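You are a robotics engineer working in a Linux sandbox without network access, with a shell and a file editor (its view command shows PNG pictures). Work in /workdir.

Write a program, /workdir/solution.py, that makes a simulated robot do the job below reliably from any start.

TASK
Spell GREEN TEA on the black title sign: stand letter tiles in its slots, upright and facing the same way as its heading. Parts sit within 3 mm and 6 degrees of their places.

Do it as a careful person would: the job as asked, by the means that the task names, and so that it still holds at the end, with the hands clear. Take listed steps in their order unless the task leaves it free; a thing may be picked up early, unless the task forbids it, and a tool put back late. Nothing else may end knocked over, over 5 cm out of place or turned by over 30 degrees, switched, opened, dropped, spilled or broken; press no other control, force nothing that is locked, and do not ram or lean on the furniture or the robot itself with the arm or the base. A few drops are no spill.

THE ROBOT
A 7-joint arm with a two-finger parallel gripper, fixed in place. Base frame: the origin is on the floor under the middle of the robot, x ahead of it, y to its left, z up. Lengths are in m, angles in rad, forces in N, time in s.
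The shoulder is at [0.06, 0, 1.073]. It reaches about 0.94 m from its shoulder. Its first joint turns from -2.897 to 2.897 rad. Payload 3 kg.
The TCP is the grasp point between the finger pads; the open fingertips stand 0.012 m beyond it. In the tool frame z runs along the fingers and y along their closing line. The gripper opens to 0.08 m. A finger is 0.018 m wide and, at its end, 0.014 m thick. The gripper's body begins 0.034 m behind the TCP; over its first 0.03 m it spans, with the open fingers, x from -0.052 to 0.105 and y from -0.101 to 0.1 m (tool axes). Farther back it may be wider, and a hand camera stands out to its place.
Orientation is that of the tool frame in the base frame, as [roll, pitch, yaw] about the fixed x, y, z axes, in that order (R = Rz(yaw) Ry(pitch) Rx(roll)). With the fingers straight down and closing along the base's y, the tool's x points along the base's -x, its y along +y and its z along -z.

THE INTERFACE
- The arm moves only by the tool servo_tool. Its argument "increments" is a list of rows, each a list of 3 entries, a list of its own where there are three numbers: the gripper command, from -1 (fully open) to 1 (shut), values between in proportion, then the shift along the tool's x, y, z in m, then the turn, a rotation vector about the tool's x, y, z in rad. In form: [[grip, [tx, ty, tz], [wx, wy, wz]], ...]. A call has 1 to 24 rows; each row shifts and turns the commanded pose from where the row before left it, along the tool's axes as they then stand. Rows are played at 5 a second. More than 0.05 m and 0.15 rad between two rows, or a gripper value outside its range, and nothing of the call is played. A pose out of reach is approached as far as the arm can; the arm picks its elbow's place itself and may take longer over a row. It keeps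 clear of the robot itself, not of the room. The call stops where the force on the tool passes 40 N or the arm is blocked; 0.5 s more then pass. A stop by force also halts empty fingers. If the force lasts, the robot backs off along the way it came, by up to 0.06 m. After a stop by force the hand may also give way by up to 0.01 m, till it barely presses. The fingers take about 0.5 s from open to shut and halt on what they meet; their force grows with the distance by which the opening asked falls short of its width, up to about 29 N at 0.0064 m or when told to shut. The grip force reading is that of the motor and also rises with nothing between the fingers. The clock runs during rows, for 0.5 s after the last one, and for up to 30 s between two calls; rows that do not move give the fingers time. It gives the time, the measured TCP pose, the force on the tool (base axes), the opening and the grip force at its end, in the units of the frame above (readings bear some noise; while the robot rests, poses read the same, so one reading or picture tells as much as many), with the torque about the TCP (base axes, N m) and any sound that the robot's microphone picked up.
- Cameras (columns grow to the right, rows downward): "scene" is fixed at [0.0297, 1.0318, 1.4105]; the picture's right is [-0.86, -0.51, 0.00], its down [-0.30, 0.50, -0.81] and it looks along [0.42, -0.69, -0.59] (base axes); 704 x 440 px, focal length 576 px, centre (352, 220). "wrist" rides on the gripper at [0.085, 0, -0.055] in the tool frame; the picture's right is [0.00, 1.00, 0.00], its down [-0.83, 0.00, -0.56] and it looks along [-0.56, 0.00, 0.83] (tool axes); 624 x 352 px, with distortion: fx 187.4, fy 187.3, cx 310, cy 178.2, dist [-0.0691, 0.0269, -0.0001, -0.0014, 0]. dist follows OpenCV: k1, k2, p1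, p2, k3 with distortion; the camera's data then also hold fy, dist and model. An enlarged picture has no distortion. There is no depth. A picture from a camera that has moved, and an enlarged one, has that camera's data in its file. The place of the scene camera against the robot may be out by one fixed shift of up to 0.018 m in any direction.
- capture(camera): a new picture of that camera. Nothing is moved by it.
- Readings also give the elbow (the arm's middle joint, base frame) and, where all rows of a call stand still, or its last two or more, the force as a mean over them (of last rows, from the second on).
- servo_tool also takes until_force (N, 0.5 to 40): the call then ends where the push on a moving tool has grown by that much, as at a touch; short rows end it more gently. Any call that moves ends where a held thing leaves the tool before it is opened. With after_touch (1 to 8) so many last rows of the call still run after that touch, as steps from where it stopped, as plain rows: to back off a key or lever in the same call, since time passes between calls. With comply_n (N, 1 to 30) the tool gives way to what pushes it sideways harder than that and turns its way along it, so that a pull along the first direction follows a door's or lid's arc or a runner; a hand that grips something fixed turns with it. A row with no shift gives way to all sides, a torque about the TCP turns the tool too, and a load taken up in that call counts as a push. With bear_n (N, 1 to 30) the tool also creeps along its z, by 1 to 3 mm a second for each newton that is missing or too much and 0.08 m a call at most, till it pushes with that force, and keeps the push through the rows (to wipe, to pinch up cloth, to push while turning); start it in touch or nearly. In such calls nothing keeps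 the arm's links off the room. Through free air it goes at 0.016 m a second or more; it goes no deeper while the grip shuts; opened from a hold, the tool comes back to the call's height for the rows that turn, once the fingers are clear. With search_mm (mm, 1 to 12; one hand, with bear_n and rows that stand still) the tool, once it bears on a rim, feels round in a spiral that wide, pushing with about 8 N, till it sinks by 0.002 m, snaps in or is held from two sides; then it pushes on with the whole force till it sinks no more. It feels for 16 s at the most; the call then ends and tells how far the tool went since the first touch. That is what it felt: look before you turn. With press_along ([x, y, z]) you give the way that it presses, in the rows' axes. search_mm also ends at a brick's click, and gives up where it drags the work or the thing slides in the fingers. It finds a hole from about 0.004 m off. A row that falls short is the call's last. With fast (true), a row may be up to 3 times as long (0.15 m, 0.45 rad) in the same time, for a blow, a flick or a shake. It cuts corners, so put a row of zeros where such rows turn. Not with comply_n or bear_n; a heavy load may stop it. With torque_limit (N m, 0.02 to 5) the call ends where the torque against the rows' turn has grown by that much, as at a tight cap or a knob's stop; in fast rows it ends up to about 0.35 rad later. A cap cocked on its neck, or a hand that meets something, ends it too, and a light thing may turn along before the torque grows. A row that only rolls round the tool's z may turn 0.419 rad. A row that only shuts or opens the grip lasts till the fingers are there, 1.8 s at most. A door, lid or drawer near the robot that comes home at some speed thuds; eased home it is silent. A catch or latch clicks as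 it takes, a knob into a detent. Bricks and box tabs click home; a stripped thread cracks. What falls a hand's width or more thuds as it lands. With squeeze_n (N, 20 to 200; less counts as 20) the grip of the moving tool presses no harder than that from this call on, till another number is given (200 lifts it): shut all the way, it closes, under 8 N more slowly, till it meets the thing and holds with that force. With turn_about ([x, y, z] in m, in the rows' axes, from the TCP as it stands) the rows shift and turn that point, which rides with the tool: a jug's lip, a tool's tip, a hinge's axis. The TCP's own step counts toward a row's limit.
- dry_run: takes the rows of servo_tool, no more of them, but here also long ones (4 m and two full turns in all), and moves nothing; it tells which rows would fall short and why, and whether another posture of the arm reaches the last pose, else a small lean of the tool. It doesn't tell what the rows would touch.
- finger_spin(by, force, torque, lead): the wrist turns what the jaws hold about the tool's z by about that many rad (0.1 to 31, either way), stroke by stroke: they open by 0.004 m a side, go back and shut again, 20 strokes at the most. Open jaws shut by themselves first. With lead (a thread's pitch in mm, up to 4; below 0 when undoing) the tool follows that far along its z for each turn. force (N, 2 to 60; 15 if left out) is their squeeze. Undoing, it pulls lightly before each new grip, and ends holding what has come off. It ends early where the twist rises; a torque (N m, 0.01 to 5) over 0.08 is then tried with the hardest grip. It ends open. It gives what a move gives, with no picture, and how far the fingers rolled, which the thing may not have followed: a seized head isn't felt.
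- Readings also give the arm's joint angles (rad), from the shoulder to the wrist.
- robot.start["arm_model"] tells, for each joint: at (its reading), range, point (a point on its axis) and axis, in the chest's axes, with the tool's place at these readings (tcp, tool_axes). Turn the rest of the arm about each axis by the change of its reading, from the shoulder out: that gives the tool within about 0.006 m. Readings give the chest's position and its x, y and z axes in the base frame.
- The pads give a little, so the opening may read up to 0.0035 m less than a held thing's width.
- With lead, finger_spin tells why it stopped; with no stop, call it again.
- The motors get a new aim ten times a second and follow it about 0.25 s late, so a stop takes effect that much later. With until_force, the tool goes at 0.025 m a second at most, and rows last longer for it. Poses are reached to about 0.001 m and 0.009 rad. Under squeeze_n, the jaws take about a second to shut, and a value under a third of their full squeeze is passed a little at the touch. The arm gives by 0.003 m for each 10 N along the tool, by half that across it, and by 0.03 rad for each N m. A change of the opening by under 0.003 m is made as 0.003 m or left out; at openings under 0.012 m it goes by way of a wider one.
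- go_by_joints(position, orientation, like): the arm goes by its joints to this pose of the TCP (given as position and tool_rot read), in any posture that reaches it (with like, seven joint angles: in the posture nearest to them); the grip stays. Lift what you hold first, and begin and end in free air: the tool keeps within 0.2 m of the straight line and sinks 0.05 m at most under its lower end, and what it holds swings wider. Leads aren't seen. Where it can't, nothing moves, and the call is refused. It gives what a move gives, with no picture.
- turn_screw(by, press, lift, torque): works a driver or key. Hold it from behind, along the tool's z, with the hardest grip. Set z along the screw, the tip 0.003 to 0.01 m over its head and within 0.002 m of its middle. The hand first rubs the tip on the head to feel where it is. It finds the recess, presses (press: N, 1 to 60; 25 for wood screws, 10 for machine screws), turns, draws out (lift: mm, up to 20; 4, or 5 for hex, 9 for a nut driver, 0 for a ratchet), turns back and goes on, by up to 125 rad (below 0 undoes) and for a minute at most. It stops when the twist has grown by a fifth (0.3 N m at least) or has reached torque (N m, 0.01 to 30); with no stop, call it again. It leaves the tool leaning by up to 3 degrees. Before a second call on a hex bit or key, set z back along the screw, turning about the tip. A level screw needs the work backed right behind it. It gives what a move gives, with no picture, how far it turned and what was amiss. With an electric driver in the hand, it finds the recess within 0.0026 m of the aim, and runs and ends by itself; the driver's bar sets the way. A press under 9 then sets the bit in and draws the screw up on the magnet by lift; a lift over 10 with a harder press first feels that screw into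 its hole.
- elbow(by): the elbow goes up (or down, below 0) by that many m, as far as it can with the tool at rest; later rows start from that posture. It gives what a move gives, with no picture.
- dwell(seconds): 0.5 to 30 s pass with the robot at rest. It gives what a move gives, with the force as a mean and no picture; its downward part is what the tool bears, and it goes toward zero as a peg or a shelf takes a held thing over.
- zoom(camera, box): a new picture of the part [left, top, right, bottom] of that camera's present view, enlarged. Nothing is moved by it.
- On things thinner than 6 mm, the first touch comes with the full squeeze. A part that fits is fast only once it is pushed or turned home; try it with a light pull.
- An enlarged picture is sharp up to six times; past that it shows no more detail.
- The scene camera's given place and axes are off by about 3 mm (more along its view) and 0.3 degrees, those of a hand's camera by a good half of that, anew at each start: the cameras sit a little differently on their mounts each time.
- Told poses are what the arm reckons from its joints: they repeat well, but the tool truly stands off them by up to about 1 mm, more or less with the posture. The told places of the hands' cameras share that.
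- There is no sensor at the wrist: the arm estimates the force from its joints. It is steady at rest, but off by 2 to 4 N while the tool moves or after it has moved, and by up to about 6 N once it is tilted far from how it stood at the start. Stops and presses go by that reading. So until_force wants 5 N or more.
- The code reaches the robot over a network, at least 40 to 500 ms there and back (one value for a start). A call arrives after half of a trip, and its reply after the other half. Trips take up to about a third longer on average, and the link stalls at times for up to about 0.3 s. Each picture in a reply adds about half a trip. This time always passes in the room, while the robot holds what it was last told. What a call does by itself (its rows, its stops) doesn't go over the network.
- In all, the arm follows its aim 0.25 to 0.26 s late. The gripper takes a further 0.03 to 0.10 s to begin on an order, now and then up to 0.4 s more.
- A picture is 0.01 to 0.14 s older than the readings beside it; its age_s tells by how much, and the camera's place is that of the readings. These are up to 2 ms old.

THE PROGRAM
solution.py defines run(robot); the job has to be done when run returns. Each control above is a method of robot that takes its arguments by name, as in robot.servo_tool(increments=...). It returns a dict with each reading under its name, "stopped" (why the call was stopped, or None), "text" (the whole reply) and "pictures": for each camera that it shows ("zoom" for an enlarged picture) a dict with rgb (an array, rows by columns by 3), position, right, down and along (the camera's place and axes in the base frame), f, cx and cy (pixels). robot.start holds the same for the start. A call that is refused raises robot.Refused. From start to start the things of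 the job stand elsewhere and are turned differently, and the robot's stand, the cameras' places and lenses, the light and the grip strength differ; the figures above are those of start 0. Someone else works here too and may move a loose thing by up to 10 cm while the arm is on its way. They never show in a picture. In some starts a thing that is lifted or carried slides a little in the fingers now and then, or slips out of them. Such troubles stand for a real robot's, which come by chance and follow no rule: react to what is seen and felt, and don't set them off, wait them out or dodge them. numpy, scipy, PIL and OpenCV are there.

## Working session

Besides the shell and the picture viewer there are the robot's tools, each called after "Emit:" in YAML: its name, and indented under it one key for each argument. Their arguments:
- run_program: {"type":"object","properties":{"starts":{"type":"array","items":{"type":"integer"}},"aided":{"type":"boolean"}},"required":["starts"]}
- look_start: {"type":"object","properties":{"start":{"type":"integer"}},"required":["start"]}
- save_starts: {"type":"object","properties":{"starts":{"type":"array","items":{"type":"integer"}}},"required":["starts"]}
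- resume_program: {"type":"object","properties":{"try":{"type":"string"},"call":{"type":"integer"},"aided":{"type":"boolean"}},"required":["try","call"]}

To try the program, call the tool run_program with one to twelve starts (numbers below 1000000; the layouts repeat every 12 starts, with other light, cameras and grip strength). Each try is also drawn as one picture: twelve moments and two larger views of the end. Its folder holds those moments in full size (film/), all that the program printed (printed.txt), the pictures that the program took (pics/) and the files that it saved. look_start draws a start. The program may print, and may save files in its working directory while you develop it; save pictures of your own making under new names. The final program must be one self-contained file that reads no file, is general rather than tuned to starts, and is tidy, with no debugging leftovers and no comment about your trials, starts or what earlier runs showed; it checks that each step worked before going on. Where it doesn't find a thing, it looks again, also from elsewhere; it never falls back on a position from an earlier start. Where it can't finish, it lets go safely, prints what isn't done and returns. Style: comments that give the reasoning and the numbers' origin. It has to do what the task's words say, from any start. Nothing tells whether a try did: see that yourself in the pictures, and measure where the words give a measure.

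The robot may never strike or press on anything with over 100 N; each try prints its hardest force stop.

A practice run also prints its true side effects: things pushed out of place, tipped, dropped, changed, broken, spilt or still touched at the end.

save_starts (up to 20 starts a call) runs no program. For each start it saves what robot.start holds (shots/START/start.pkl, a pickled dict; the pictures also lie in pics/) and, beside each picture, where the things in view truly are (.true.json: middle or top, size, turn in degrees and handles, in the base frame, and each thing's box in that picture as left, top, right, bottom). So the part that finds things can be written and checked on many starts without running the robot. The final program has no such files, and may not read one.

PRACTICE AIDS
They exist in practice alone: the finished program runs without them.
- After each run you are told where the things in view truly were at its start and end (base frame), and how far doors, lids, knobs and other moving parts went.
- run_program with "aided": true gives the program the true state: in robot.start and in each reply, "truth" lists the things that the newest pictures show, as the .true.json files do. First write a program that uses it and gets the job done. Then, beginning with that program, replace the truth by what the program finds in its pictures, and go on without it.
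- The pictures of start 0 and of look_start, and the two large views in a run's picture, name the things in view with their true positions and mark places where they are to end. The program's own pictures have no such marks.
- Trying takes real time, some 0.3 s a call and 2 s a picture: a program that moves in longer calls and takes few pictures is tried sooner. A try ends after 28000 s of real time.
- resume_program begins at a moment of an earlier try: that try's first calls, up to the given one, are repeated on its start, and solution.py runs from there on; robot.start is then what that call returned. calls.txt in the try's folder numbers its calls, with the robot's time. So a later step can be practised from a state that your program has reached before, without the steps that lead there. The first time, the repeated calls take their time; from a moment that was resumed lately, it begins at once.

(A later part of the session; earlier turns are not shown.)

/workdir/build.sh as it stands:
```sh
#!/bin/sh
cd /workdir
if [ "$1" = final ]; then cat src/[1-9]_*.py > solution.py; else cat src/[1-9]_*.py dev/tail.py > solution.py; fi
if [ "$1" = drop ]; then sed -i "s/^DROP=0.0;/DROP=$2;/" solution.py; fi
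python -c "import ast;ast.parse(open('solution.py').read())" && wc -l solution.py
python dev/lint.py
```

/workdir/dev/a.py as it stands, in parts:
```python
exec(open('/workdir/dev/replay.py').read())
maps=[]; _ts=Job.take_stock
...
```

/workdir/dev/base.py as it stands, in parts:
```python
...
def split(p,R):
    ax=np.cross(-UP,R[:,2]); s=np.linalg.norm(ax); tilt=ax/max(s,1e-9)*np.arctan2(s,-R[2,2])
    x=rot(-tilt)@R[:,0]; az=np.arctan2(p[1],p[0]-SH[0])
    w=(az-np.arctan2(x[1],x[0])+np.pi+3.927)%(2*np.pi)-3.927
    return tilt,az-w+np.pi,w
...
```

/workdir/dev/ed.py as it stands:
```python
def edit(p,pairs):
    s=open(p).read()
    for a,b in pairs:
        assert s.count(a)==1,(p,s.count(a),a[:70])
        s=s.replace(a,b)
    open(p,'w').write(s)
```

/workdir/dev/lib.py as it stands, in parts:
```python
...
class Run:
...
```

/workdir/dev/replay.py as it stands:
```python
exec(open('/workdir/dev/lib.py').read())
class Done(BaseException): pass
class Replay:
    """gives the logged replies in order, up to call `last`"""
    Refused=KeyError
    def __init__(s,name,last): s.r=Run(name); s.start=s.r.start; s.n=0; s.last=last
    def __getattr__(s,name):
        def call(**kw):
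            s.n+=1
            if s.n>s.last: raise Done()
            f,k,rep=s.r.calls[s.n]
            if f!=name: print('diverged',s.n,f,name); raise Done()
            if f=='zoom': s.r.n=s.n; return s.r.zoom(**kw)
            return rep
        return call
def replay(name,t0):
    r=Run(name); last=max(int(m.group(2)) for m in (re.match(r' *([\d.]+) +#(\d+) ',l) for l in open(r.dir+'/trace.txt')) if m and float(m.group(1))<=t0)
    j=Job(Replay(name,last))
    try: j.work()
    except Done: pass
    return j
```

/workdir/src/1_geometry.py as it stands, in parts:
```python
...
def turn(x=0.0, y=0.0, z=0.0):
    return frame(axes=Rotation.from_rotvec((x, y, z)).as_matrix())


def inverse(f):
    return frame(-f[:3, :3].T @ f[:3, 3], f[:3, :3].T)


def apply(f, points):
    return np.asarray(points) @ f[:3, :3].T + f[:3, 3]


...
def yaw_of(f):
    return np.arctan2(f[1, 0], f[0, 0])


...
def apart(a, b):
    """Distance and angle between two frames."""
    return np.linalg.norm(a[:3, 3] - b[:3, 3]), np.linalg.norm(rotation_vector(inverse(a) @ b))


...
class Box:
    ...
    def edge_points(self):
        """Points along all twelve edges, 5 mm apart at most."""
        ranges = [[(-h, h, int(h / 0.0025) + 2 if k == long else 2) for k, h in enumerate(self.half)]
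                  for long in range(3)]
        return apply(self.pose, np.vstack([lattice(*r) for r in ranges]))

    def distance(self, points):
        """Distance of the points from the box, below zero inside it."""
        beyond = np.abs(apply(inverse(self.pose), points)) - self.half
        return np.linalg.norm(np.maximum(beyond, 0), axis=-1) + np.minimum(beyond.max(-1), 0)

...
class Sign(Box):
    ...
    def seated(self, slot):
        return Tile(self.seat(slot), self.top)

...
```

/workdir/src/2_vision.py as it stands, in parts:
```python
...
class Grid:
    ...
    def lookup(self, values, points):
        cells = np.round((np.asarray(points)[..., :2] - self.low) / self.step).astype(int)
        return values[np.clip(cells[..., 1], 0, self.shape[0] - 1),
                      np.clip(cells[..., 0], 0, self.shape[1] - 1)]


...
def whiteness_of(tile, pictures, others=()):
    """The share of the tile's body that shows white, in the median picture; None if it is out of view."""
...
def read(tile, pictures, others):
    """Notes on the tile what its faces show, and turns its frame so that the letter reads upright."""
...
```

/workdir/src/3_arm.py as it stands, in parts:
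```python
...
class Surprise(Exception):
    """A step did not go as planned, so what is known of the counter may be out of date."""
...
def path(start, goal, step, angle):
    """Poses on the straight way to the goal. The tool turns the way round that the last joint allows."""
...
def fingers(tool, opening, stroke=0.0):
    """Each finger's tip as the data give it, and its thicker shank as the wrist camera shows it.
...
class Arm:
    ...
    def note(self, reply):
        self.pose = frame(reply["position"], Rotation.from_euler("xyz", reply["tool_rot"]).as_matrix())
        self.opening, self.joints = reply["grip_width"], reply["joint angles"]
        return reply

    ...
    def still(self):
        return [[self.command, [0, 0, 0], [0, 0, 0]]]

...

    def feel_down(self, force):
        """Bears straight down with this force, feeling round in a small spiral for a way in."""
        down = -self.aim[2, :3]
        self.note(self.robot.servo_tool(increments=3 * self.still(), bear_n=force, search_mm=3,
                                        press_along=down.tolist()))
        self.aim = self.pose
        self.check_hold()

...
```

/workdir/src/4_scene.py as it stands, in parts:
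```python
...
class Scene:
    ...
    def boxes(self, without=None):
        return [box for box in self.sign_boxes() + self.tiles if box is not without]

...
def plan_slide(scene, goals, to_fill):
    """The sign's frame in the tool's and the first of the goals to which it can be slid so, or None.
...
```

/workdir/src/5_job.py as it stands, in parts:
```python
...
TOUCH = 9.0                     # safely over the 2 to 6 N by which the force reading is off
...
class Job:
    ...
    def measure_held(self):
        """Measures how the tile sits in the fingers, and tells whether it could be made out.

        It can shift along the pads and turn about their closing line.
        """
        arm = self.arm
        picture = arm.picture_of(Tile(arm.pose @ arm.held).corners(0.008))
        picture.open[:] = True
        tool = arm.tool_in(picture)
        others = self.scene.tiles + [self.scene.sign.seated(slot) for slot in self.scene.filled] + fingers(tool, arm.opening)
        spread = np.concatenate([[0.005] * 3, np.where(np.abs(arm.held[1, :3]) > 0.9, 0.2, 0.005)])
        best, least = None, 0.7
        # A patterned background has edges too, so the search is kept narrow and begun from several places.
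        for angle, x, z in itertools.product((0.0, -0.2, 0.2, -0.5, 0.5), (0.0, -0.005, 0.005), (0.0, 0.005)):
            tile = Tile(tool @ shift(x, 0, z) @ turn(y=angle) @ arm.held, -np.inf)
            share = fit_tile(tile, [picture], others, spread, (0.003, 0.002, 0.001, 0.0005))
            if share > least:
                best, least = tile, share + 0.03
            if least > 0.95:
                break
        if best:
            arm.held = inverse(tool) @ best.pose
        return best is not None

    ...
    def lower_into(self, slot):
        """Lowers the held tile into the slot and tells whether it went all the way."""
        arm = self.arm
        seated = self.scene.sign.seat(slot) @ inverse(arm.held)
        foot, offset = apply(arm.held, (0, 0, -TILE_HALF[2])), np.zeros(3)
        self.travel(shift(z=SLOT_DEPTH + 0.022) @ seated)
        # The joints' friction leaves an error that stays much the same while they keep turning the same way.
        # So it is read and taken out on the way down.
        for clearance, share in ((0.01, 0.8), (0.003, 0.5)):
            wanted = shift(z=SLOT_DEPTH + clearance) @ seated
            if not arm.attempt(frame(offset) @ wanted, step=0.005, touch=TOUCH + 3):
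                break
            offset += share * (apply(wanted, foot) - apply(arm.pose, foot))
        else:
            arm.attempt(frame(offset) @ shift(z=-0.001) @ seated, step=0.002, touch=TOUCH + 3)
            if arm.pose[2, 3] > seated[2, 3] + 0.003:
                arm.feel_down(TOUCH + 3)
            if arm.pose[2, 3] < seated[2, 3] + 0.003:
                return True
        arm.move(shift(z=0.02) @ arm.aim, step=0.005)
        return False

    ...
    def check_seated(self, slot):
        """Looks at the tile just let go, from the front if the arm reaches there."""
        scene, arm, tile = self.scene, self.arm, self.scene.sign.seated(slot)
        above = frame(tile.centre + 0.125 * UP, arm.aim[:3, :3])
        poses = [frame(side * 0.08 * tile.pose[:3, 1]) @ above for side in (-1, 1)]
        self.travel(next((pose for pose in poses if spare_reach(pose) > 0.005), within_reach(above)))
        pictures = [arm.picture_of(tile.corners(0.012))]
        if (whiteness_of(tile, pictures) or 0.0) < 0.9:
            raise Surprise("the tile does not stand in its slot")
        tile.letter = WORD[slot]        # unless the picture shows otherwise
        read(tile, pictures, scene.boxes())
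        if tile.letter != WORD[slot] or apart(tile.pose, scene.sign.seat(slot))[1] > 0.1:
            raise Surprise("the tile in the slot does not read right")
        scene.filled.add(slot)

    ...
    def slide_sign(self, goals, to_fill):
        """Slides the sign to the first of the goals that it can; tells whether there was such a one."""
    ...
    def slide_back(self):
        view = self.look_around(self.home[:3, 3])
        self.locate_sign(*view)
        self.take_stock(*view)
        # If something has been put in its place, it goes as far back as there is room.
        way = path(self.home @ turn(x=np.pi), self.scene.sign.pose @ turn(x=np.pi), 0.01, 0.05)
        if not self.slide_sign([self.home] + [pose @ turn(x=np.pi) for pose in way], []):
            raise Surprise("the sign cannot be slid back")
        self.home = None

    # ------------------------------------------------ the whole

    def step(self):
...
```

View /workdir/dev/m.png

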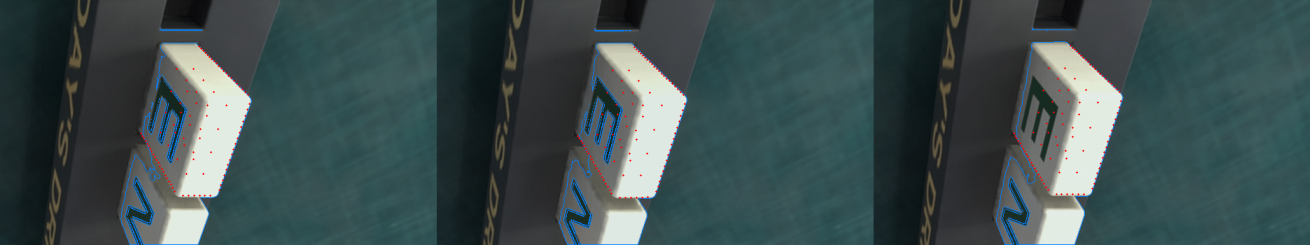

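```bash
cd /workdir && grep -E '< measure_sign|< locate_sign|> lower_into|stopped' runs/020_start40/trace.txt | tail -14 | sed 's/q \[[^]]*\]//' | cut -c1-330; echo; awk '$1>400' runs/020_start40/trace.txt | sed 's/NOTE mean.*//' | cut -c1-200 | head -40
```

```text
 239.5 > lower_into 3
 275.2 < measure_sign  (0.6058 0.5523 0.8173 yaw -74.1 tilt 0.1)
 275.2 > lower_into 4
 283.2       #175 10 [0.6083, 0.5405, 0.8804] F [-2.8, -0.6, 0.6] w 0.014  stopped in row 7: the force on the tool changed by as much as was asked; the commanded pose now lies on the ro 
 322.4 < measure_sign  (0.6048 0.5459 0.8175 yaw -74.9 tilt 0.1)
 322.4 > lower_into 5
 355.9 < measure_sign  (0.6049 0.5458 0.8173 yaw -74.9 tilt 0.2)
 355.9 > lower_into 6
 363.7       #222 10 [0.6343, 0.4352, 0.8811] F [-0.4, -0.3, 1.4] w 0.014  stopped in row 6: the force on the tool changed by as much as was asked; the commanded pose now lies on the ro 
 366.7       #223 3 [0.6341, 0.4348, 0.8686] F [-0.9, -0.5, 1.1] w 0.014  stopped in row 3: it sank and bears again, or is held from two sides; the commanded pose is now the measured o NOTE mean force: [-1.49, -0.73, 5.92] | the tool went since the first touch: [-0.0003, -0.0001, -0.0128]
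 398.4 < measure_sign  (0.6050 0.5418 0.8173 yaw -74.9 tilt 0.2)
 398.4 > lower_into 7
 406.6       #248 10 [0.645, 0.3951, 0.8801] F [0.7, 1.1, 1.1] w 0.014  stopped in row 7: the force on the tool changed by as much as was asked; the commanded pose now lies on the ro 
 441.2 < locate_sign  (0.6068 0.5420 0.8187 yaw -75.3 tilt 0.2){0, 1, 2, 3, 4, 5, 6, 7}

           Tile[E 0.92 (0.2316 0.6627 0.8347 yaw -53.6 tilt 0.0) up [-0. -0.  1.] rim 0.816 sc 1.00]
           Tile[A 0.90 (0.6738 0.2369 0.8336 yaw -40.0 tilt 0.0) up [-0. -0.  1.] rim 0.816 sc 1.00]
           Tile[T 0.99 (0.2036 0.7006 0.8341 yaw -53.7 tilt 0.0) up [-0. -0.  1.] rim 0.816 sc 1.00]
           Tile[E 0.93 (0.3209 0.6697 0.8345 yaw -54.1 tilt 0.0) up [-0.  0.  1.] rim 0.816 sc 1.00]
           Tile[R 0.94 (0.2927 0.7075 0.8350 yaw -54.0 tilt 0.0) up [0. 0. 1.] rim 0.816 sc 1.00]
           Tile[E 0.93 (0.7236 0.2950 0.8335 yaw -39.9 tilt 0.0) up [-0. -0.  1.] rim 0.816 sc 1.00]
           Tile[N 0.92 (0.7454 0.1753 0.8340 yaw -40.6 tilt 0.0) up [ 0. -0.  1.] rim 0.816 sc 1.00]
           Tile[M 0.82 (0.2594 0.6243 0.8359 yaw -53.4 tilt 0.0) up [-0.  0.  1.] rim 0.816 sc 1.00]
           Tile[L 0.98 (0.7595 0.2641 0.8336 yaw -40.0 tilt 0.0) up [-0.  0.  1.] rim 0.816 sc 0.98]
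           Tile[K 0.95 (0.7096 0.2062 0.8338 yaw -40.2 tilt 0.0) up [ 0. -0.  1.] rim 0.816 sc 0.97]
           Tile[S 0.95 (0.2648 0.7455 0.8354 yaw -54.0 tilt 0.0) up [-0. -0.  1.] rim 0.816 sc 0.97]
           Tile[G 0.92 (0.7951 0.2332 0.8340 yaw -40.0 tilt 0.0) up [ 0. -0.  1.] rim 0.816 sc 0.96]
           Tile[A 0.90 (0.6738 0.2369 0.8336 yaw -40.0 tilt 0.0) up [-0. -0.  1.] rim 0.816 sc 1.00]
           Tile[T 0.99 (0.2036 0.7006 0.8341 yaw -53.7 tilt 0.0) up [-0. -0.  1.] rim 0.816 sc 1.00]
           Tile[N 0.92 (0.7454 0.1753 0.8340 yaw -40.6 tilt 0.0) up [ 0. -0.  1.] rim 0.816 sc 1.00]
           Tile[M 0.82 (0.2594 0.6243 0.8359 yaw -53.4 tilt 0.0) up [-0.  0.  1.] rim 0.816 sc 1.00]
           Tile[K 0.95 (0.7096 0.2062 0.8338 yaw -40.2 tilt 0.0) up [ 0. -0.  1.] rim 0.816 sc 0.97]
           Tile[S 0.95 (0.2648 0.7455 0.8354 yaw -54.0 tilt 0.0) up [-0. -0.  1.] rim 0.816 sc 0.97]
           Tile[E 0.93 (0.3219 0.6681 0.8349 yaw -54.5 tilt 0.0) up [0. 0. 1.] rim 0.816 sc 1.00]
           Tile[E 0.93 (0.7232 0.2953 0.8330 yaw -39.8 tilt 0.0) up [ 0. -0.  1.] rim 0.816 sc 1.00]
           Tile[L 0.98 (0.7581 0.2652 0.8355 yaw -39.8 tilt 0.0) up [ 0. -0.  1.] rim 0.816 sc 0.96]
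 401.5       #245 6 [0.6445, 0.3953, 0.9024] F [0.7, 0.9, -0.2] w 0.014 q [0.72, 0.67, -0.16, 1.55, 0.13, 0.93, 1.83]  
 403.0       #246 4 [0.6448, 0.3952, 0.8907] F [-0.4, 1.0, 1.5] w 0.014 q [0.72, 0.68, -0.15, 1.55, 0.13, 0.91, 1.83]  
 404.4       #247 3 [0.6446, 0.3951, 0.8839] F [0.4, 0.9, 0.4] w 0.014 q [0.72, 0.7, -0.15, 1.55, 0.14, 0.9, 1.83]  
 406.6       #248 10 [0.645, 0.3951, 0.8801] F [0.7, 1.1, 1.1] w 0.014 q [0.72, 0.7, -0.15, 1.55, 0.14, 0.89, 1.82] stopped in row 7: the force on the tool changed by as much as was asked; the command
 424.9       #249 3 [0.6433, 0.3915, 0.8671] F [-6.9, -4.4, 9.5] w 0.014 q [0.72, 0.72, -0.16, 1.57, 0.14, 0.87, 1.85]  
 424.9 < lower_into True 
 426.5       #250 1 [0.6432, 0.3916, 0.867] F [0.6, -0.7, 0.4] w 0.0281 q [0.72, 0.71, -0.16, 1.57, 0.14, 0.87, 1.85]  
 428.1       #251 4 [0.6457, 0.3911, 0.8986] F [0.6, 0.7, -0.2] w 0.0281 q [0.72, 0.67, -0.16, 1.56, 0.13, 0.92, 1.85]  
 428.1 > check_seated 7
 430.2       #252 7 [0.5672, 0.3689, 0.9747] F [0.7, -0.5, 0.4] w 0.0281 q [0.79, 0.34, -0.18, 1.88, 0.08, 0.92, 1.92]  
 430.2       #253 zoom {'camera': 'wrist', 'box': [361, 113, 434, 194]}
 430.2 < work_on True 
 430.2 > look_around [0.6049609  0.54176922 0.81732899]
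 435.6       #254 21 [0.6768, 0.4066, 1.0995] F [0.6, 0.0, 0.0] w 0.0281 q [0.5, 0.66, 0.14, 1.04, -0.09, 1.44, -0.36]  
 435.6       #255 zoom {'camera': 'wrist', 'box': [110, 0, 510, 225]}
 438.4       #256 8 [0.5252, 0.4639, 1.0986] F [0.1, -0.3, 0.6] w 0.0281 q [0.62, 0.32, 0.19, 1.57, -0.06, 1.25, 0.04]  
 438.4       #257 zoom {'camera': 'wrist', 'box': [110, 0, 510, 225]}
 441.2       #258 8 [0.4709, 0.6154, 1.1] F [0.3, -0.5, 0.6] w 0.0281 q [0.86, 0.68, 0.21, 1.02, -0.13, 1.46, 0.46]  
 441.2       #259 zoom {'camera': 'wrist', 'box': [110, 0, 510, 225]}
```

```bash
cd /workdir && grep -c 'it sank\|search\|gave up' runs/020_*/trace.txt; grep -h 'went since' runs/020_*/trace.txt | sed 's/q \[[^]]*\]//; s/.*F \[/F [/' | cut -c1-260
```

```text
runs/020_start36/trace.txt:2
runs/020_start37/trace.txt:1
runs/020_start38/trace.txt:4
runs/020_start39/trace.txt:5
runs/020_start40/trace.txt:2
runs/020_start41/trace.txt:2
runs/020_start42/trace.txt:0
runs/020_start43/trace.txt:0
runs/020_start44/trace.txt:3
runs/020_start45/trace.txt:6
runs/020_start46/trace.txt:1
runs/020_start47/trace.txt:1
F [0.2, -0.2, -2.5] w 0.0139  stopped in row 3: it sank and bears again, or is held from two sides; the commanded pose is now the measured o NOTE mean force: [0.79, -0.74, 5.46] | the tool went since the first touch: [-0.0014, 0.0021, -0.0137]
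F [-2.0, -0.2, -0.7] w 0.0139  stopped in row 3: it sank and bears again, or is held from two sides; the commanded pose is now the measured o NOTE mean force: [-0.01, 0.28, 5.99] | the tool went since the first touch: [0.0, 0.0021, -0.0132]
F [-1.1, -0.1, 1.7] w 0.0141  stopped in row 3: it sank and bears again, or is held from two sides; the commanded pose is now the measured o NOTE mean force: [-2.96, -0.28, 6.23] | the tool went since the first touch: [-0.0002, -0.0005, -0.0127]
F [0.4, 1.0, 2.1] w 0.0139  stopped in row 3: it sank and bears again, or is held from two sides; the commanded pose is now the measured o NOTE mean force: [0.49, 0.67, 6.67] | the tool went since the first touch: [-0.0018, -0.0001, -0.014]
F [0.3, 1.9, 1.4] w 0.0139  stopped in row 3: it sank and bears again, or is held from two sides; the commanded pose is now the measured o NOTE mean force: [-1.85, 0.27, 6.39] | the tool went since the first touch: [-0.0003, 0.0004, -0.0129]
F [0.6, 0.5, 0.9] w 0.0139  stopped in row 3: it sank and bears again, or is held from two sides; the commanded pose is now the measured o NOTE mean force: [-0.82, 0.39, 6.85] | the tool went since the first touch: [-0.0006, 0.0, -0.0132]
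F [-0.5, -0.1, 1.6] w 0.0139  stopped in row 3: it sank and bears again, or is held from two sides; the commanded pose is now the measured o NOTE mean force: [1.03, 0.75, 7.43] | the tool went since the first touch: [-0.0018, 0.0017, -0.0141]
F [2.0, -0.7, 1.9] w 0.014  stopped in row 3: it sank and bears again, or is held from two sides; the commanded pose is now the measured o NOTE mean force: [1.5, -2.5, 7.33] | the tool went since the first touch: [-0.0003, -0.0004, -0.0129]
F [2.4, -0.5, 2.1] w 0.014  stopped in row 3: it sank and bears again, or is held from two sides; the commanded pose is now the measured o NOTE mean force: [2.11, 0.07, 8.79] | the tool went since the first touch: [-0.0021, 0.0002, -0.0142]
F [2.8, 0.9, 0.3] w 0.014  stopped in row 3: it sank and bears again, or is held from two sides; the commanded pose is now the measured o NOTE mean force: [1.1, -2.04, 6.66] | the tool went since the first touch: [0.0002, -0.0006, -0.0131]
F [0.8, 0.1, 2.4] w 0.014  stopped in row 3: it sank and bears again, or is held from two sides; the commanded pose is now the measured o NOTE mean force: [1.93, -0.92, 8.43] | the tool went since the first touch: [-0.001, -0.0015, -0.0142]
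F [2.7, -0.3, 0.5] w 0.014  stopped in row 3: it sank and bears again, or is held from two sides; the commanded pose is now the measured o NOTE mean force: [0.66, 0.22, 7.16] | the tool went since the first touch: [-0.0017, -0.0027, 0.0005]
F [0.1, -0.5, 0.8] w 0.014  stopped in row 3: it sank and bears again, or is held from two sides; the commanded pose is now the measured o NOTE mean force: [-0.79, 0.02, 6.27] | the tool went since the first touch: [-0.0012, -0.0008, -0.014]
F [3.9, 4.5, 5.5] w 0.014   NOTE mean force: [-0.73, 0.46, 6.81] | the tool went since the first touch: [-0.0036, -0.0076, 0.0]
F [-0.9, -0.5, 1.1] w 0.014  stopped in row 3: it sank and bears again, or is held from two sides; the commanded pose is now the measured o NOTE mean force: [-1.49, -0.73, 5.92] | the tool went since the first touch: [-0.0003, -0.0001, -0.0128]
F [-6.9, -4.4, 9.5] w 0.014   NOTE mean force: [0.29, 0.31, 7.43] | the tool went since the first touch: [-0.0017, -0.0033, -0.0002]
F [-0.7, -3.1, -1.8] w 0.014  stopped in row 3: it sank and bears again, or is held from two sides; the commanded pose is now the measured o NOTE mean force: [-2.11, -3.16, 4.61] | the tool went since the first touch: [-0.0002, -0.0003, -0.0129]
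F [-1.3, -0.4, -1.2] w 0.014  stopped in row 3: it sank and bears again, or is held from two sides; the commanded pose is now the measured o NOTE mean force: [-3.0, -2.41, 5.42] | the tool went since the first touch: [-0.0018, -0.0035, -0.0137]
F [0.5, -0.5, -0.7] w 0.0139  stopped in row 3: it sank and bears again, or is held from two sides; the commanded pose is now the measured o NOTE mean force: [-2.49, -0.89, 6.09] | the tool went since the first touch: [-0.0007, -0.0018, -0.0133]
F [5.7, -0.8, 6.4] w 0.0139   NOTE mean force: [-0.1, -0.41, 5.85] | the tool went since the first touch: [-0.0044, -0.0043, -0.0001]
F [-0.5, 0.4, 1.0] w 0.0139  stopped in row 3: it sank and bears again, or is held from two sides; the commanded pose is now the measured o NOTE mean force: [-0.91, -0.62, 6.19] | the tool went since the first touch: [-0.0023, -0.0005, -0.0138]
F [-0.5, -0.5, -1.0] w 0.0139  stopped in row 3: it sank and bears again, or is held from two sides; the commanded pose is now the measured o NOTE mean force: [-0.1, -0.6, 5.5] | the tool went since the first touch: [-0.0031, 0.0005, -0.0138]
F [-0.4, -0.2, 1.0] w 0.0141  stopped in row 3: it sank and bears again, or is held from two sides; the commanded pose is now the measured o NOTE mean force: [-0.13, 0.47, 7.47] | the tool went since the first touch: [-0.0023, -0.0005, -0.014]
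F [-0.2, -0.3, 0.6] w 0.0141  stopped in row 3: it sank and bears again, or is held from two sides; the commanded pose is now the measured o NOTE mean force: [-1.46, -1.85, 6.13] | the tool went since the first touch: [-0.0006, -0.0007, -0.0135]
F [-0.3, -0.7, 0.5] w 0.0141  stopped in row 3: it sank and bears again, or is held from two sides; the commanded pose is now the measured o NOTE mean force: [-0.55, -2.71, 6.39] | the tool went since the first touch: [-0.0001, -0.0003, -0.013]
F [-0.7, 0.5, 0.8] w 0.0141  stopped in row 3: it sank and bears again, or is held from two sides; the commanded pose is now the measured o NOTE mean force: [-1.1, 0.26, 7.86] | the tool went since the first touch: [-0.002, -0.0026, -0.014]
F [0.0, 0.7, 0.6] w 0.0141  stopped in row 3: it sank and bears again, or is held from two sides; the commanded pose is now the measured o NOTE mean force: [-1.1, -1.59, 7.29] | the tool went since the first touch: [-0.0005, -0.0004, -0.0132]
F [-1.1, -0.2, 2.5] w 0.0141  stopped in row 3: it sank and bears again, or is held from two sides; the commanded pose is now the measured o NOTE mean force: [-0.7, -0.27, 8.36] | the tool went since the first touch: [-0.001, -0.0025, -0.0138]
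F [-1.0, 0.2, -1.9] w 0.0139  stopped in row 3: it sank and bears again, or is held from two sides; the commanded pose is now the measured o NOTE mean force: [-0.65, -1.27, 6.08] | the tool went since the first touch: [0.001, -0.0014, -0.014]
F [-0.7, -0.2, 1.0] w 0.0133  stopped in row 3: it sank and bears again, or is held from two sides; the commanded pose is now the measured o NOTE mean force: [-0.54, 0.74, 7.63] | the tool went since the first touch: [0.0007, -0.0044, 0.0002]
```

View /workdir/start0/pics/000_scene.png

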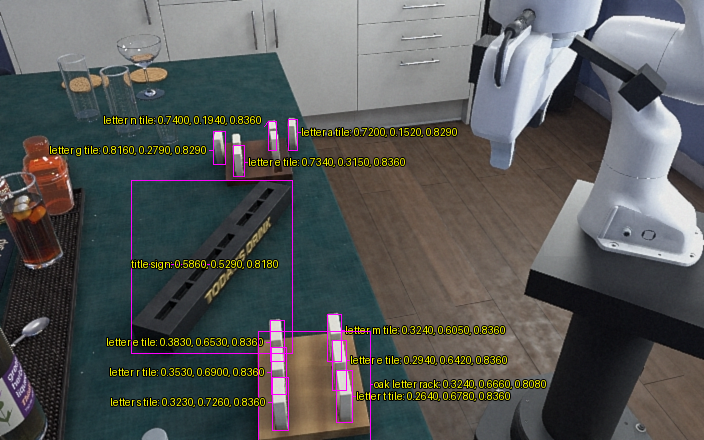

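```bash
cd /workdir && cat > /tmp/b.py <<'EOF'
exec(open('/workdir/dev/replay.py').read())
for name,t0 in (('020_start38',270.2),):
    j=replay(name,t0); sc=j.scene
    print(j.home[:3,3],np.degrees(yaw_of(j.home)),sc.sign.centre,np.degrees(yaw_of(sc.sign.pose)))
    rim=Sign(np.eye(4)).edge_points(); rim=rim[rim[:,2]>0]
    way=path(j.home@turn(x=np.pi),sc.sign.pose@turn(x=np.pi),0.01,0.05)
    for g in [j.home]+[p@turn(x=np.pi) for p in way]:
        pts=apply(g,rim); print(round(np.degrees(yaw_of(g)),1),round(float(sc.grid.lookup(sc.room,pts).min()),4),round(min(t.distance(pts).min() for t in sc.tiles),4),plan_slide(sc,[g],[]) is not None)
    im=np.dstack([(sc.room<0)*255,(sc.inset>0)*90,sc.room*0]).astype(np.uint8).copy()
    im=cv2.resize(im,None,fx=4,fy=4,interpolation=cv2.INTER_NEAREST)
    for g,c in ((j.home,(0,255,255)),(sc.sign.pose,(0,0,255))):
        for p in apply(g,rim): cv2.circle(im,tuple(int(v) for v in 4*((p[:2]-sc.grid.low)/sc.grid.step+0.5)),1,c,-1)
    cv2.imwrite('dev/m.png',im[800:1600,900:1680][::-1])
EOF
python /tmp/b.py
```

```text
[0.71 0.44 0.82] -121.93086123776648 [0.61 0.43 0.82] -81.66339191128381
-121.9 0.0112 0.0352 True
-119.2 0.0112 0.034 True
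-116.6 0.01 0.0331 True
-113.9 0.0071 0.0324 True
-111.2 0.0071 0.0319 True
-108.5 0.005 0.0316 True
-105.8 0.005 0.0315 True
-103.1 0.005 0.0315 True
-100.5 0.005 0.0317 True
-97.8 0.005 0.0319 True
-95.1 0.005 0.0323 True
-92.4 0.005 0.0325 True
-89.7 0.005 0.0328 True
-87.0 0.005 0.0332 True
-84.3 0.005 0.0333 True
-81.7 0.005 0.0335 True
```

View /workdir/dev/m.png

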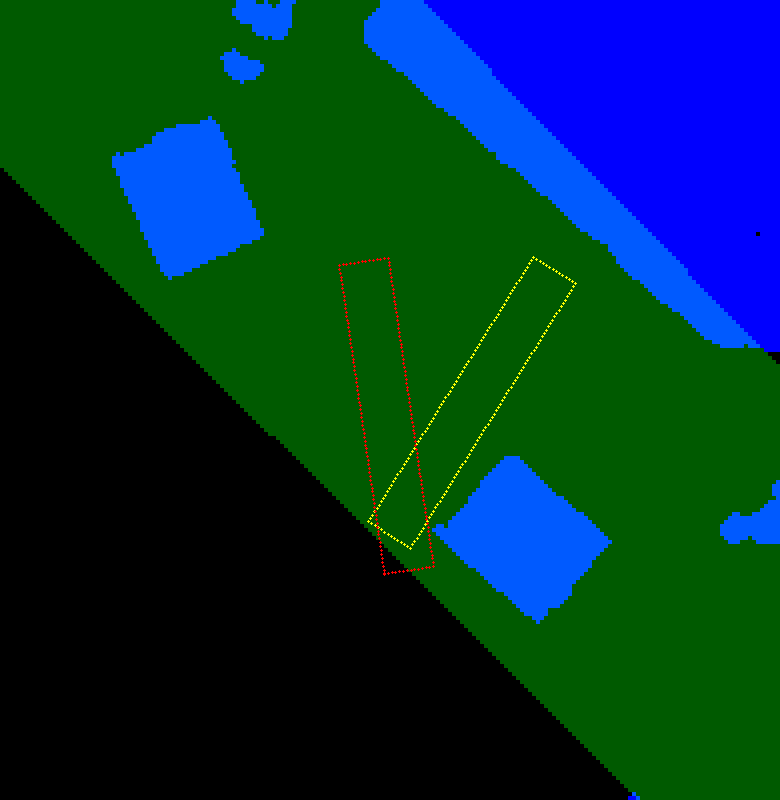

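```bash
cd /workdir && grep -v '^           Tile' runs/020_start38/trace.txt | awk '$1>=276 && $1<=300' | sed 's/NOTE mean.*//; s/; the commanded.*//' | cut -c1-210; python - <<'EOF'
exec(open('/workdir/dev/lib.py').read())
for name in ('020_start38','020_start39'):
    r=Run(name); on=False
    print(name)
    for l in open(r.dir+'/trace.txt'):
        if '> slide_sign' in l: on=True; print('slide')
        if '> look_around' in l: on=False
        m=re.match(r' *([\d.]+) +#(\d+) \d+ ',l)
        if on and m:
            rep=r.calls[int(m.group(2))][2]
            if rep['grip_width']>0.05 and rep['position'][2]<0.85: print('  ',m.group(1),rep['position'],np.round(np.degrees(rep['tool_rot']),1),rep['grip_width'],rep['wrist_torque'])
EOF
```

```text
 276.3       #185 6 [0.5705, 0.3621, 0.9502] F [-0.5, 2.1, 0.0] w 0.0279 q [0.75, 0.37, -0.15, 1.9, 0.07, 0.88, -1.14]  
 276.3       #186 zoom {'camera': 'wrist', 'box': [198, 64, 310, 206]}
 276.3    fit Sign 0.96
 276.3 < measure_sign  (0.6078 0.4275 0.8169 yaw -81.7 tilt 0.1)
 276.3       #187 dry every row is in reach
 277.5       #188 1 [0.5706, 0.3621, 0.9502] F [-0.4, 2.2, 0.0] w 0.0799 q [0.75, 0.37, -0.15, 1.9, 0.07, 0.88, -1.14]  
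 279.3       #189 6 [0.617, 0.3681, 0.8713] F [0.7, 0.5, 0.4] w 0.0799 q [0.72, 0.61, -0.15, 1.74, 0.12, 0.8, -1.2]  
 281.5       #190 8 [0.6173, 0.3683, 0.837] F [-1.1, -0.1, 2.5] w 0.0799 q [0.7, 0.67, -0.13, 1.74, 0.12, 0.74, -1.21]  
 283.0       #191 1 [0.6165, 0.3681, 0.8362] F [-2.6, -2.6, 2.5] w 0.0619 q [0.7, 0.67, -0.13, 1.74, 0.12, 0.75, -1.21]  
 288.4       #192 24 [0.6555, 0.3838, 0.8411] F [0.0, 1.4, -8.8] w 0.0629 q [0.74, 0.78, -0.2, 1.52, 0.18, 0.85, -0.82]  
 292.0       #193 15 [0.6808, 0.3939, 0.8405] F [-1.7, 1.6, -8.3] w 0.0632 q [0.76, 0.88, -0.26, 1.37, 0.25, 0.92, -0.58]  
 293.8       #194 8 [0.6813, 0.3941, 0.8382] F [-2.1, -0.3, -5.5] w 0.0632 q [0.76, 0.88, -0.26, 1.37, 0.25, 0.92, -0.58] stopped in row 6: the force on the tool changed by as much as was asked
 294.7       #195 1 [0.6815, 0.3931, 0.8386] F [0.6, 1.1, 0.7] w 0.0772 q [0.76, 0.88, -0.26, 1.37, 0.25, 0.92, -0.58]  
 296.1       #196 4 [0.6811, 0.3932, 0.8732] F [1.9, 1.6, -1.2] w 0.0772 q [0.76, 0.82, -0.26, 1.38, 0.23, 0.97, -0.57]  
 296.1 > look_around [0.71252215 0.44540292 0.81938011]
 298.5       #197 9 [0.7415, 0.2868, 1.1005] F [2.6, 0.9, -1.1] w 0.0772 q [0.59, 0.69, -0.32, 1.01, 0.2, 1.47, -0.48]  
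 298.5       #198 zoom {'camera': 'wrist', 'box': [110, 0, 510, 225]}
020_start38
slide
   38.1 [0.6821, 0.3931, 0.836] [-179.9   -0.3 -122. ] 0.0799 [-0.03, 0.05, 0.02]
   39.6 [0.6812, 0.3938, 0.8361] [-179.7   -0.2 -121.8] 0.0619 [0.15, -0.06, -0.11]
   45.0 [0.6521, 0.3891, 0.8383] [-180.    -0.4  -98.1] 0.0639 [-0.19, 0.41, -0.32]
   49.5 [0.6262, 0.3856, 0.8386] [179.8  -0.4 -76.9] 0.0663 [-0.2, 0.42, -0.36]
   51.4 [0.6266, 0.3856, 0.8385] [179.9  -0.3 -77.3] 0.0656 [-0.37, 0.65, -0.45]
   52.4 [0.6257, 0.3852, 0.8386] [179.9  -0.3 -76.3] 0.0796 [-0.29, 0.27, 0.0]
slide
   72.0 [0.6285, 0.3877, 0.834] [-180.    -0.2  -86.3] 0.0796 [-0.19, 0.23, 0.09]
   73.5 [0.6282, 0.3876, 0.8338] [179.8  -0.2 -86.2] 0.0619 [-0.31, 0.17, 0.17]
   75.8 [0.6129, 0.3686, 0.8395] [179.9   0.2 -81. ] 0.0622 [0.18, 0.44, -0.07]
   77.7 [0.614, 0.3682, 0.8346] [-179.9    0.2  -80.9] 0.0622 [0.23, 0.4, -0.18]
   78.6 [0.613, 0.3682, 0.8348] [-179.9    0.2  -80.9] 0.0762 [-0.31, 0.29, 0.03]
slide
   281.5 [0.6173, 0.3683, 0.837] [-180.     0.   -81.6] 0.0799 [-0.07, 0.22, -0.01]
   283.0 [0.6165, 0.3681, 0.8362] [179.9   0.  -81.4] 0.0619 [-0.07, 0.88, 0.16]
   288.4 [0.6555, 0.3838, 0.8411] [-179.9   -0.2 -105.7] 0.0629 [-0.31, 0.26, 0.52]
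   292.0 [0.6808, 0.3939, 0.8405] [-179.8    0.  -121.4] 0.0632 [-0.35, 0.07, 0.28]
   293.8 [0.6813, 0.3941, 0.8382] [-179.9    0.2 -121.3] 0.0632 [0.17, 0.25, 0.4]
   294.7 [0.6815, 0.3931, 0.8386] [-179.8    0.2 -121.8] 0.0772 [-0.2, 0.17, 0.23]
020_start39
slide
   43.6 [0.5522, 0.5553, 0.8368] [-179.8   -0.3 -102.5] 0.08 [0.23, -0.04, -0.07]
   44.8 [0.5527, 0.5549, 0.8369] [-179.8   -0.3 -102.6] 0.062 [-0.02, 0.27, -0.23]
   49.5 [0.492, 0.496, 0.8386] [-179.8   -0.2  -91.5] 0.062 [-0.25, 0.4, -0.18]
   51.8 [0.4921, 0.4962, 0.8366] [-179.9   -0.1  -91.5] 0.062 [0.0, 0.46, -0.06]
   52.7 [0.4922, 0.4963, 0.8368] [-179.9   -0.1  -91.5] 0.076 [-0.07, 0.33, -0.1]
slide
   211.4 [0.4908, 0.4763, 0.838] [-179.8    0.   -91.5] 0.08 [-0.08, 0.27, -0.09]
   213.1 [0.4913, 0.4765, 0.8373] [-179.8    0.1  -91.6] 0.062 [-0.18, 0.56, -0.09]
   217.8 [0.549, 0.5367, 0.8396] [-179.9    0.1 -102.6] 0.0623 [0.05, 0.13, -0.07]
   220.0 [0.5492, 0.5365, 0.8379] [-179.9    0.3 -102.5] 0.0622 [0.04, 0.21, -0.04]
   221.2 [0.5489, 0.5363, 0.8377] [-179.9    0.3 -103. ] 0.0762 [0.07, -0.04, -0.12]
```

```bash
cd /workdir && cat > /tmp/e3.py <<'EOF'
exec(open('dev/ed.py').read())
edit('src/3_arm.py',[
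('''    def feel_down(self, force):
        """Bears straight down with this force, feeling round in a small spiral for a way in."""
        down = -self.aim[2, :3]
        self.note(self.robot.servo_tool(increments=3 * self.still(), bear_n=force, search_mm=3,
                                        press_along=down.tolist()))
''','''    def bear_down(self, force, search):
        """Bears straight down with this force; with search, feels round in a small spiral for a way in."""
        down, how = -self.aim[2, :3], {"search_mm": 3} if search else {}
        # The rows give it the time to sink by a slot's depth; a search takes its own time.
        rows = (3 if search else 8) * self.still()
        self.note(self.robot.servo_tool(increments=rows, bear_n=force, press_along=down.tolist(), **how))
'''),
])
edit('src/5_job.py',[
('''            if arm.pose[2, 3] > seated[2, 3] + 0.003:
                arm.feel_down(TOUCH + 3)
''','''            # A tile that only grazed the rim slides in under a plain push; a search would then drag the sign.
            for search in (False, True):
                if arm.pose[2, 3] > seated[2, 3] + 0.003:
                    arm.bear_down(TOUCH + 3, search)
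'''),
('''        if (whiteness_of(tile, pictures) or 0.0) < 0.9:
''','''        # In the shade the letter's ink, up to a fifth of what shows, may not count as part of the tile.
        if (whiteness_of(tile, pictures) or 0.0) < 0.75:
'''),
('''            raise Surprise("the sign cannot be slid back")
''','''            raise Surprise("the sign cannot be slid back")
        # Where one end drags, the sign lags behind the hand. A second slide aims past its place by that lag.
        if 0.025 < apart(self.scene.sign.pose, self.home)[1] < 0.2:
            self.slide_sign([self.home @ inverse(self.scene.sign.pose) @ self.home], [])
'''),
('''        others = self.scene.tiles + [self.scene.sign.seated(slot) for slot in self.scene.filled] + fingers(tool, arm.opening)
''','''        others = self.scene.boxes(self.scene.sign) + fingers(tool, arm.opening)
'''),
])
EOF
python /tmp/e3.py && ./build.sh final && ./build.sh
cat > dev/judge.py <<'EOF'
"""Reads the 'truly, at the end' lines pasted into a file and measures the tiles against the sign."""
import re,sys,numpy as np
X=[-0.157,-0.115,-0.073,-0.031,0.011,0.073,0.115,0.157]
for l in open(sys.argv[1]):
    if l.startswith('start'): name=l.split(':')[0]
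    if 'title sign' not in l or 'at the end' not in l: continue
    T=[(n.strip(),np.array(eval(p)),float(a)) for n,p,a in re.findall(r'([a-z ]+) middle (\[.*?\]), turned (\S+)',l)]
    _,c,a=T[0]; u=np.array([np.cos(np.radians(a)),np.sin(np.radians(a)),0])
    on=sorted(((p-c)@u,n.split()[1].upper(),p,b) for n,p,b in T if 'tile' in n and p[2]>0.845)
    print(name,''.join(o[1] for o in on),'worst mm',round(max(1000*np.linalg.norm(p-c-x*u-(0,0,0.033)) for x,(_,_,p,_) in zip(X,on)),1),'deg',max(abs((b-a+180)%360-180) for *_,b in on))
EOF
cat runs/020_start38/printed.txt; tail -3 runs/020_start38/calls.txt | cut -c1-200
```

```text
1769 solution.py
1857 solution.py
unknown attribute __name__ 1847
unknown attribute __dict__ 1823
GREEN TEA stands on the sign.
clock 450 cpu 20 calls 401
305 446.9 s servo_tool
306 447.0 s zoom
307 450.1 s servo_tool
```

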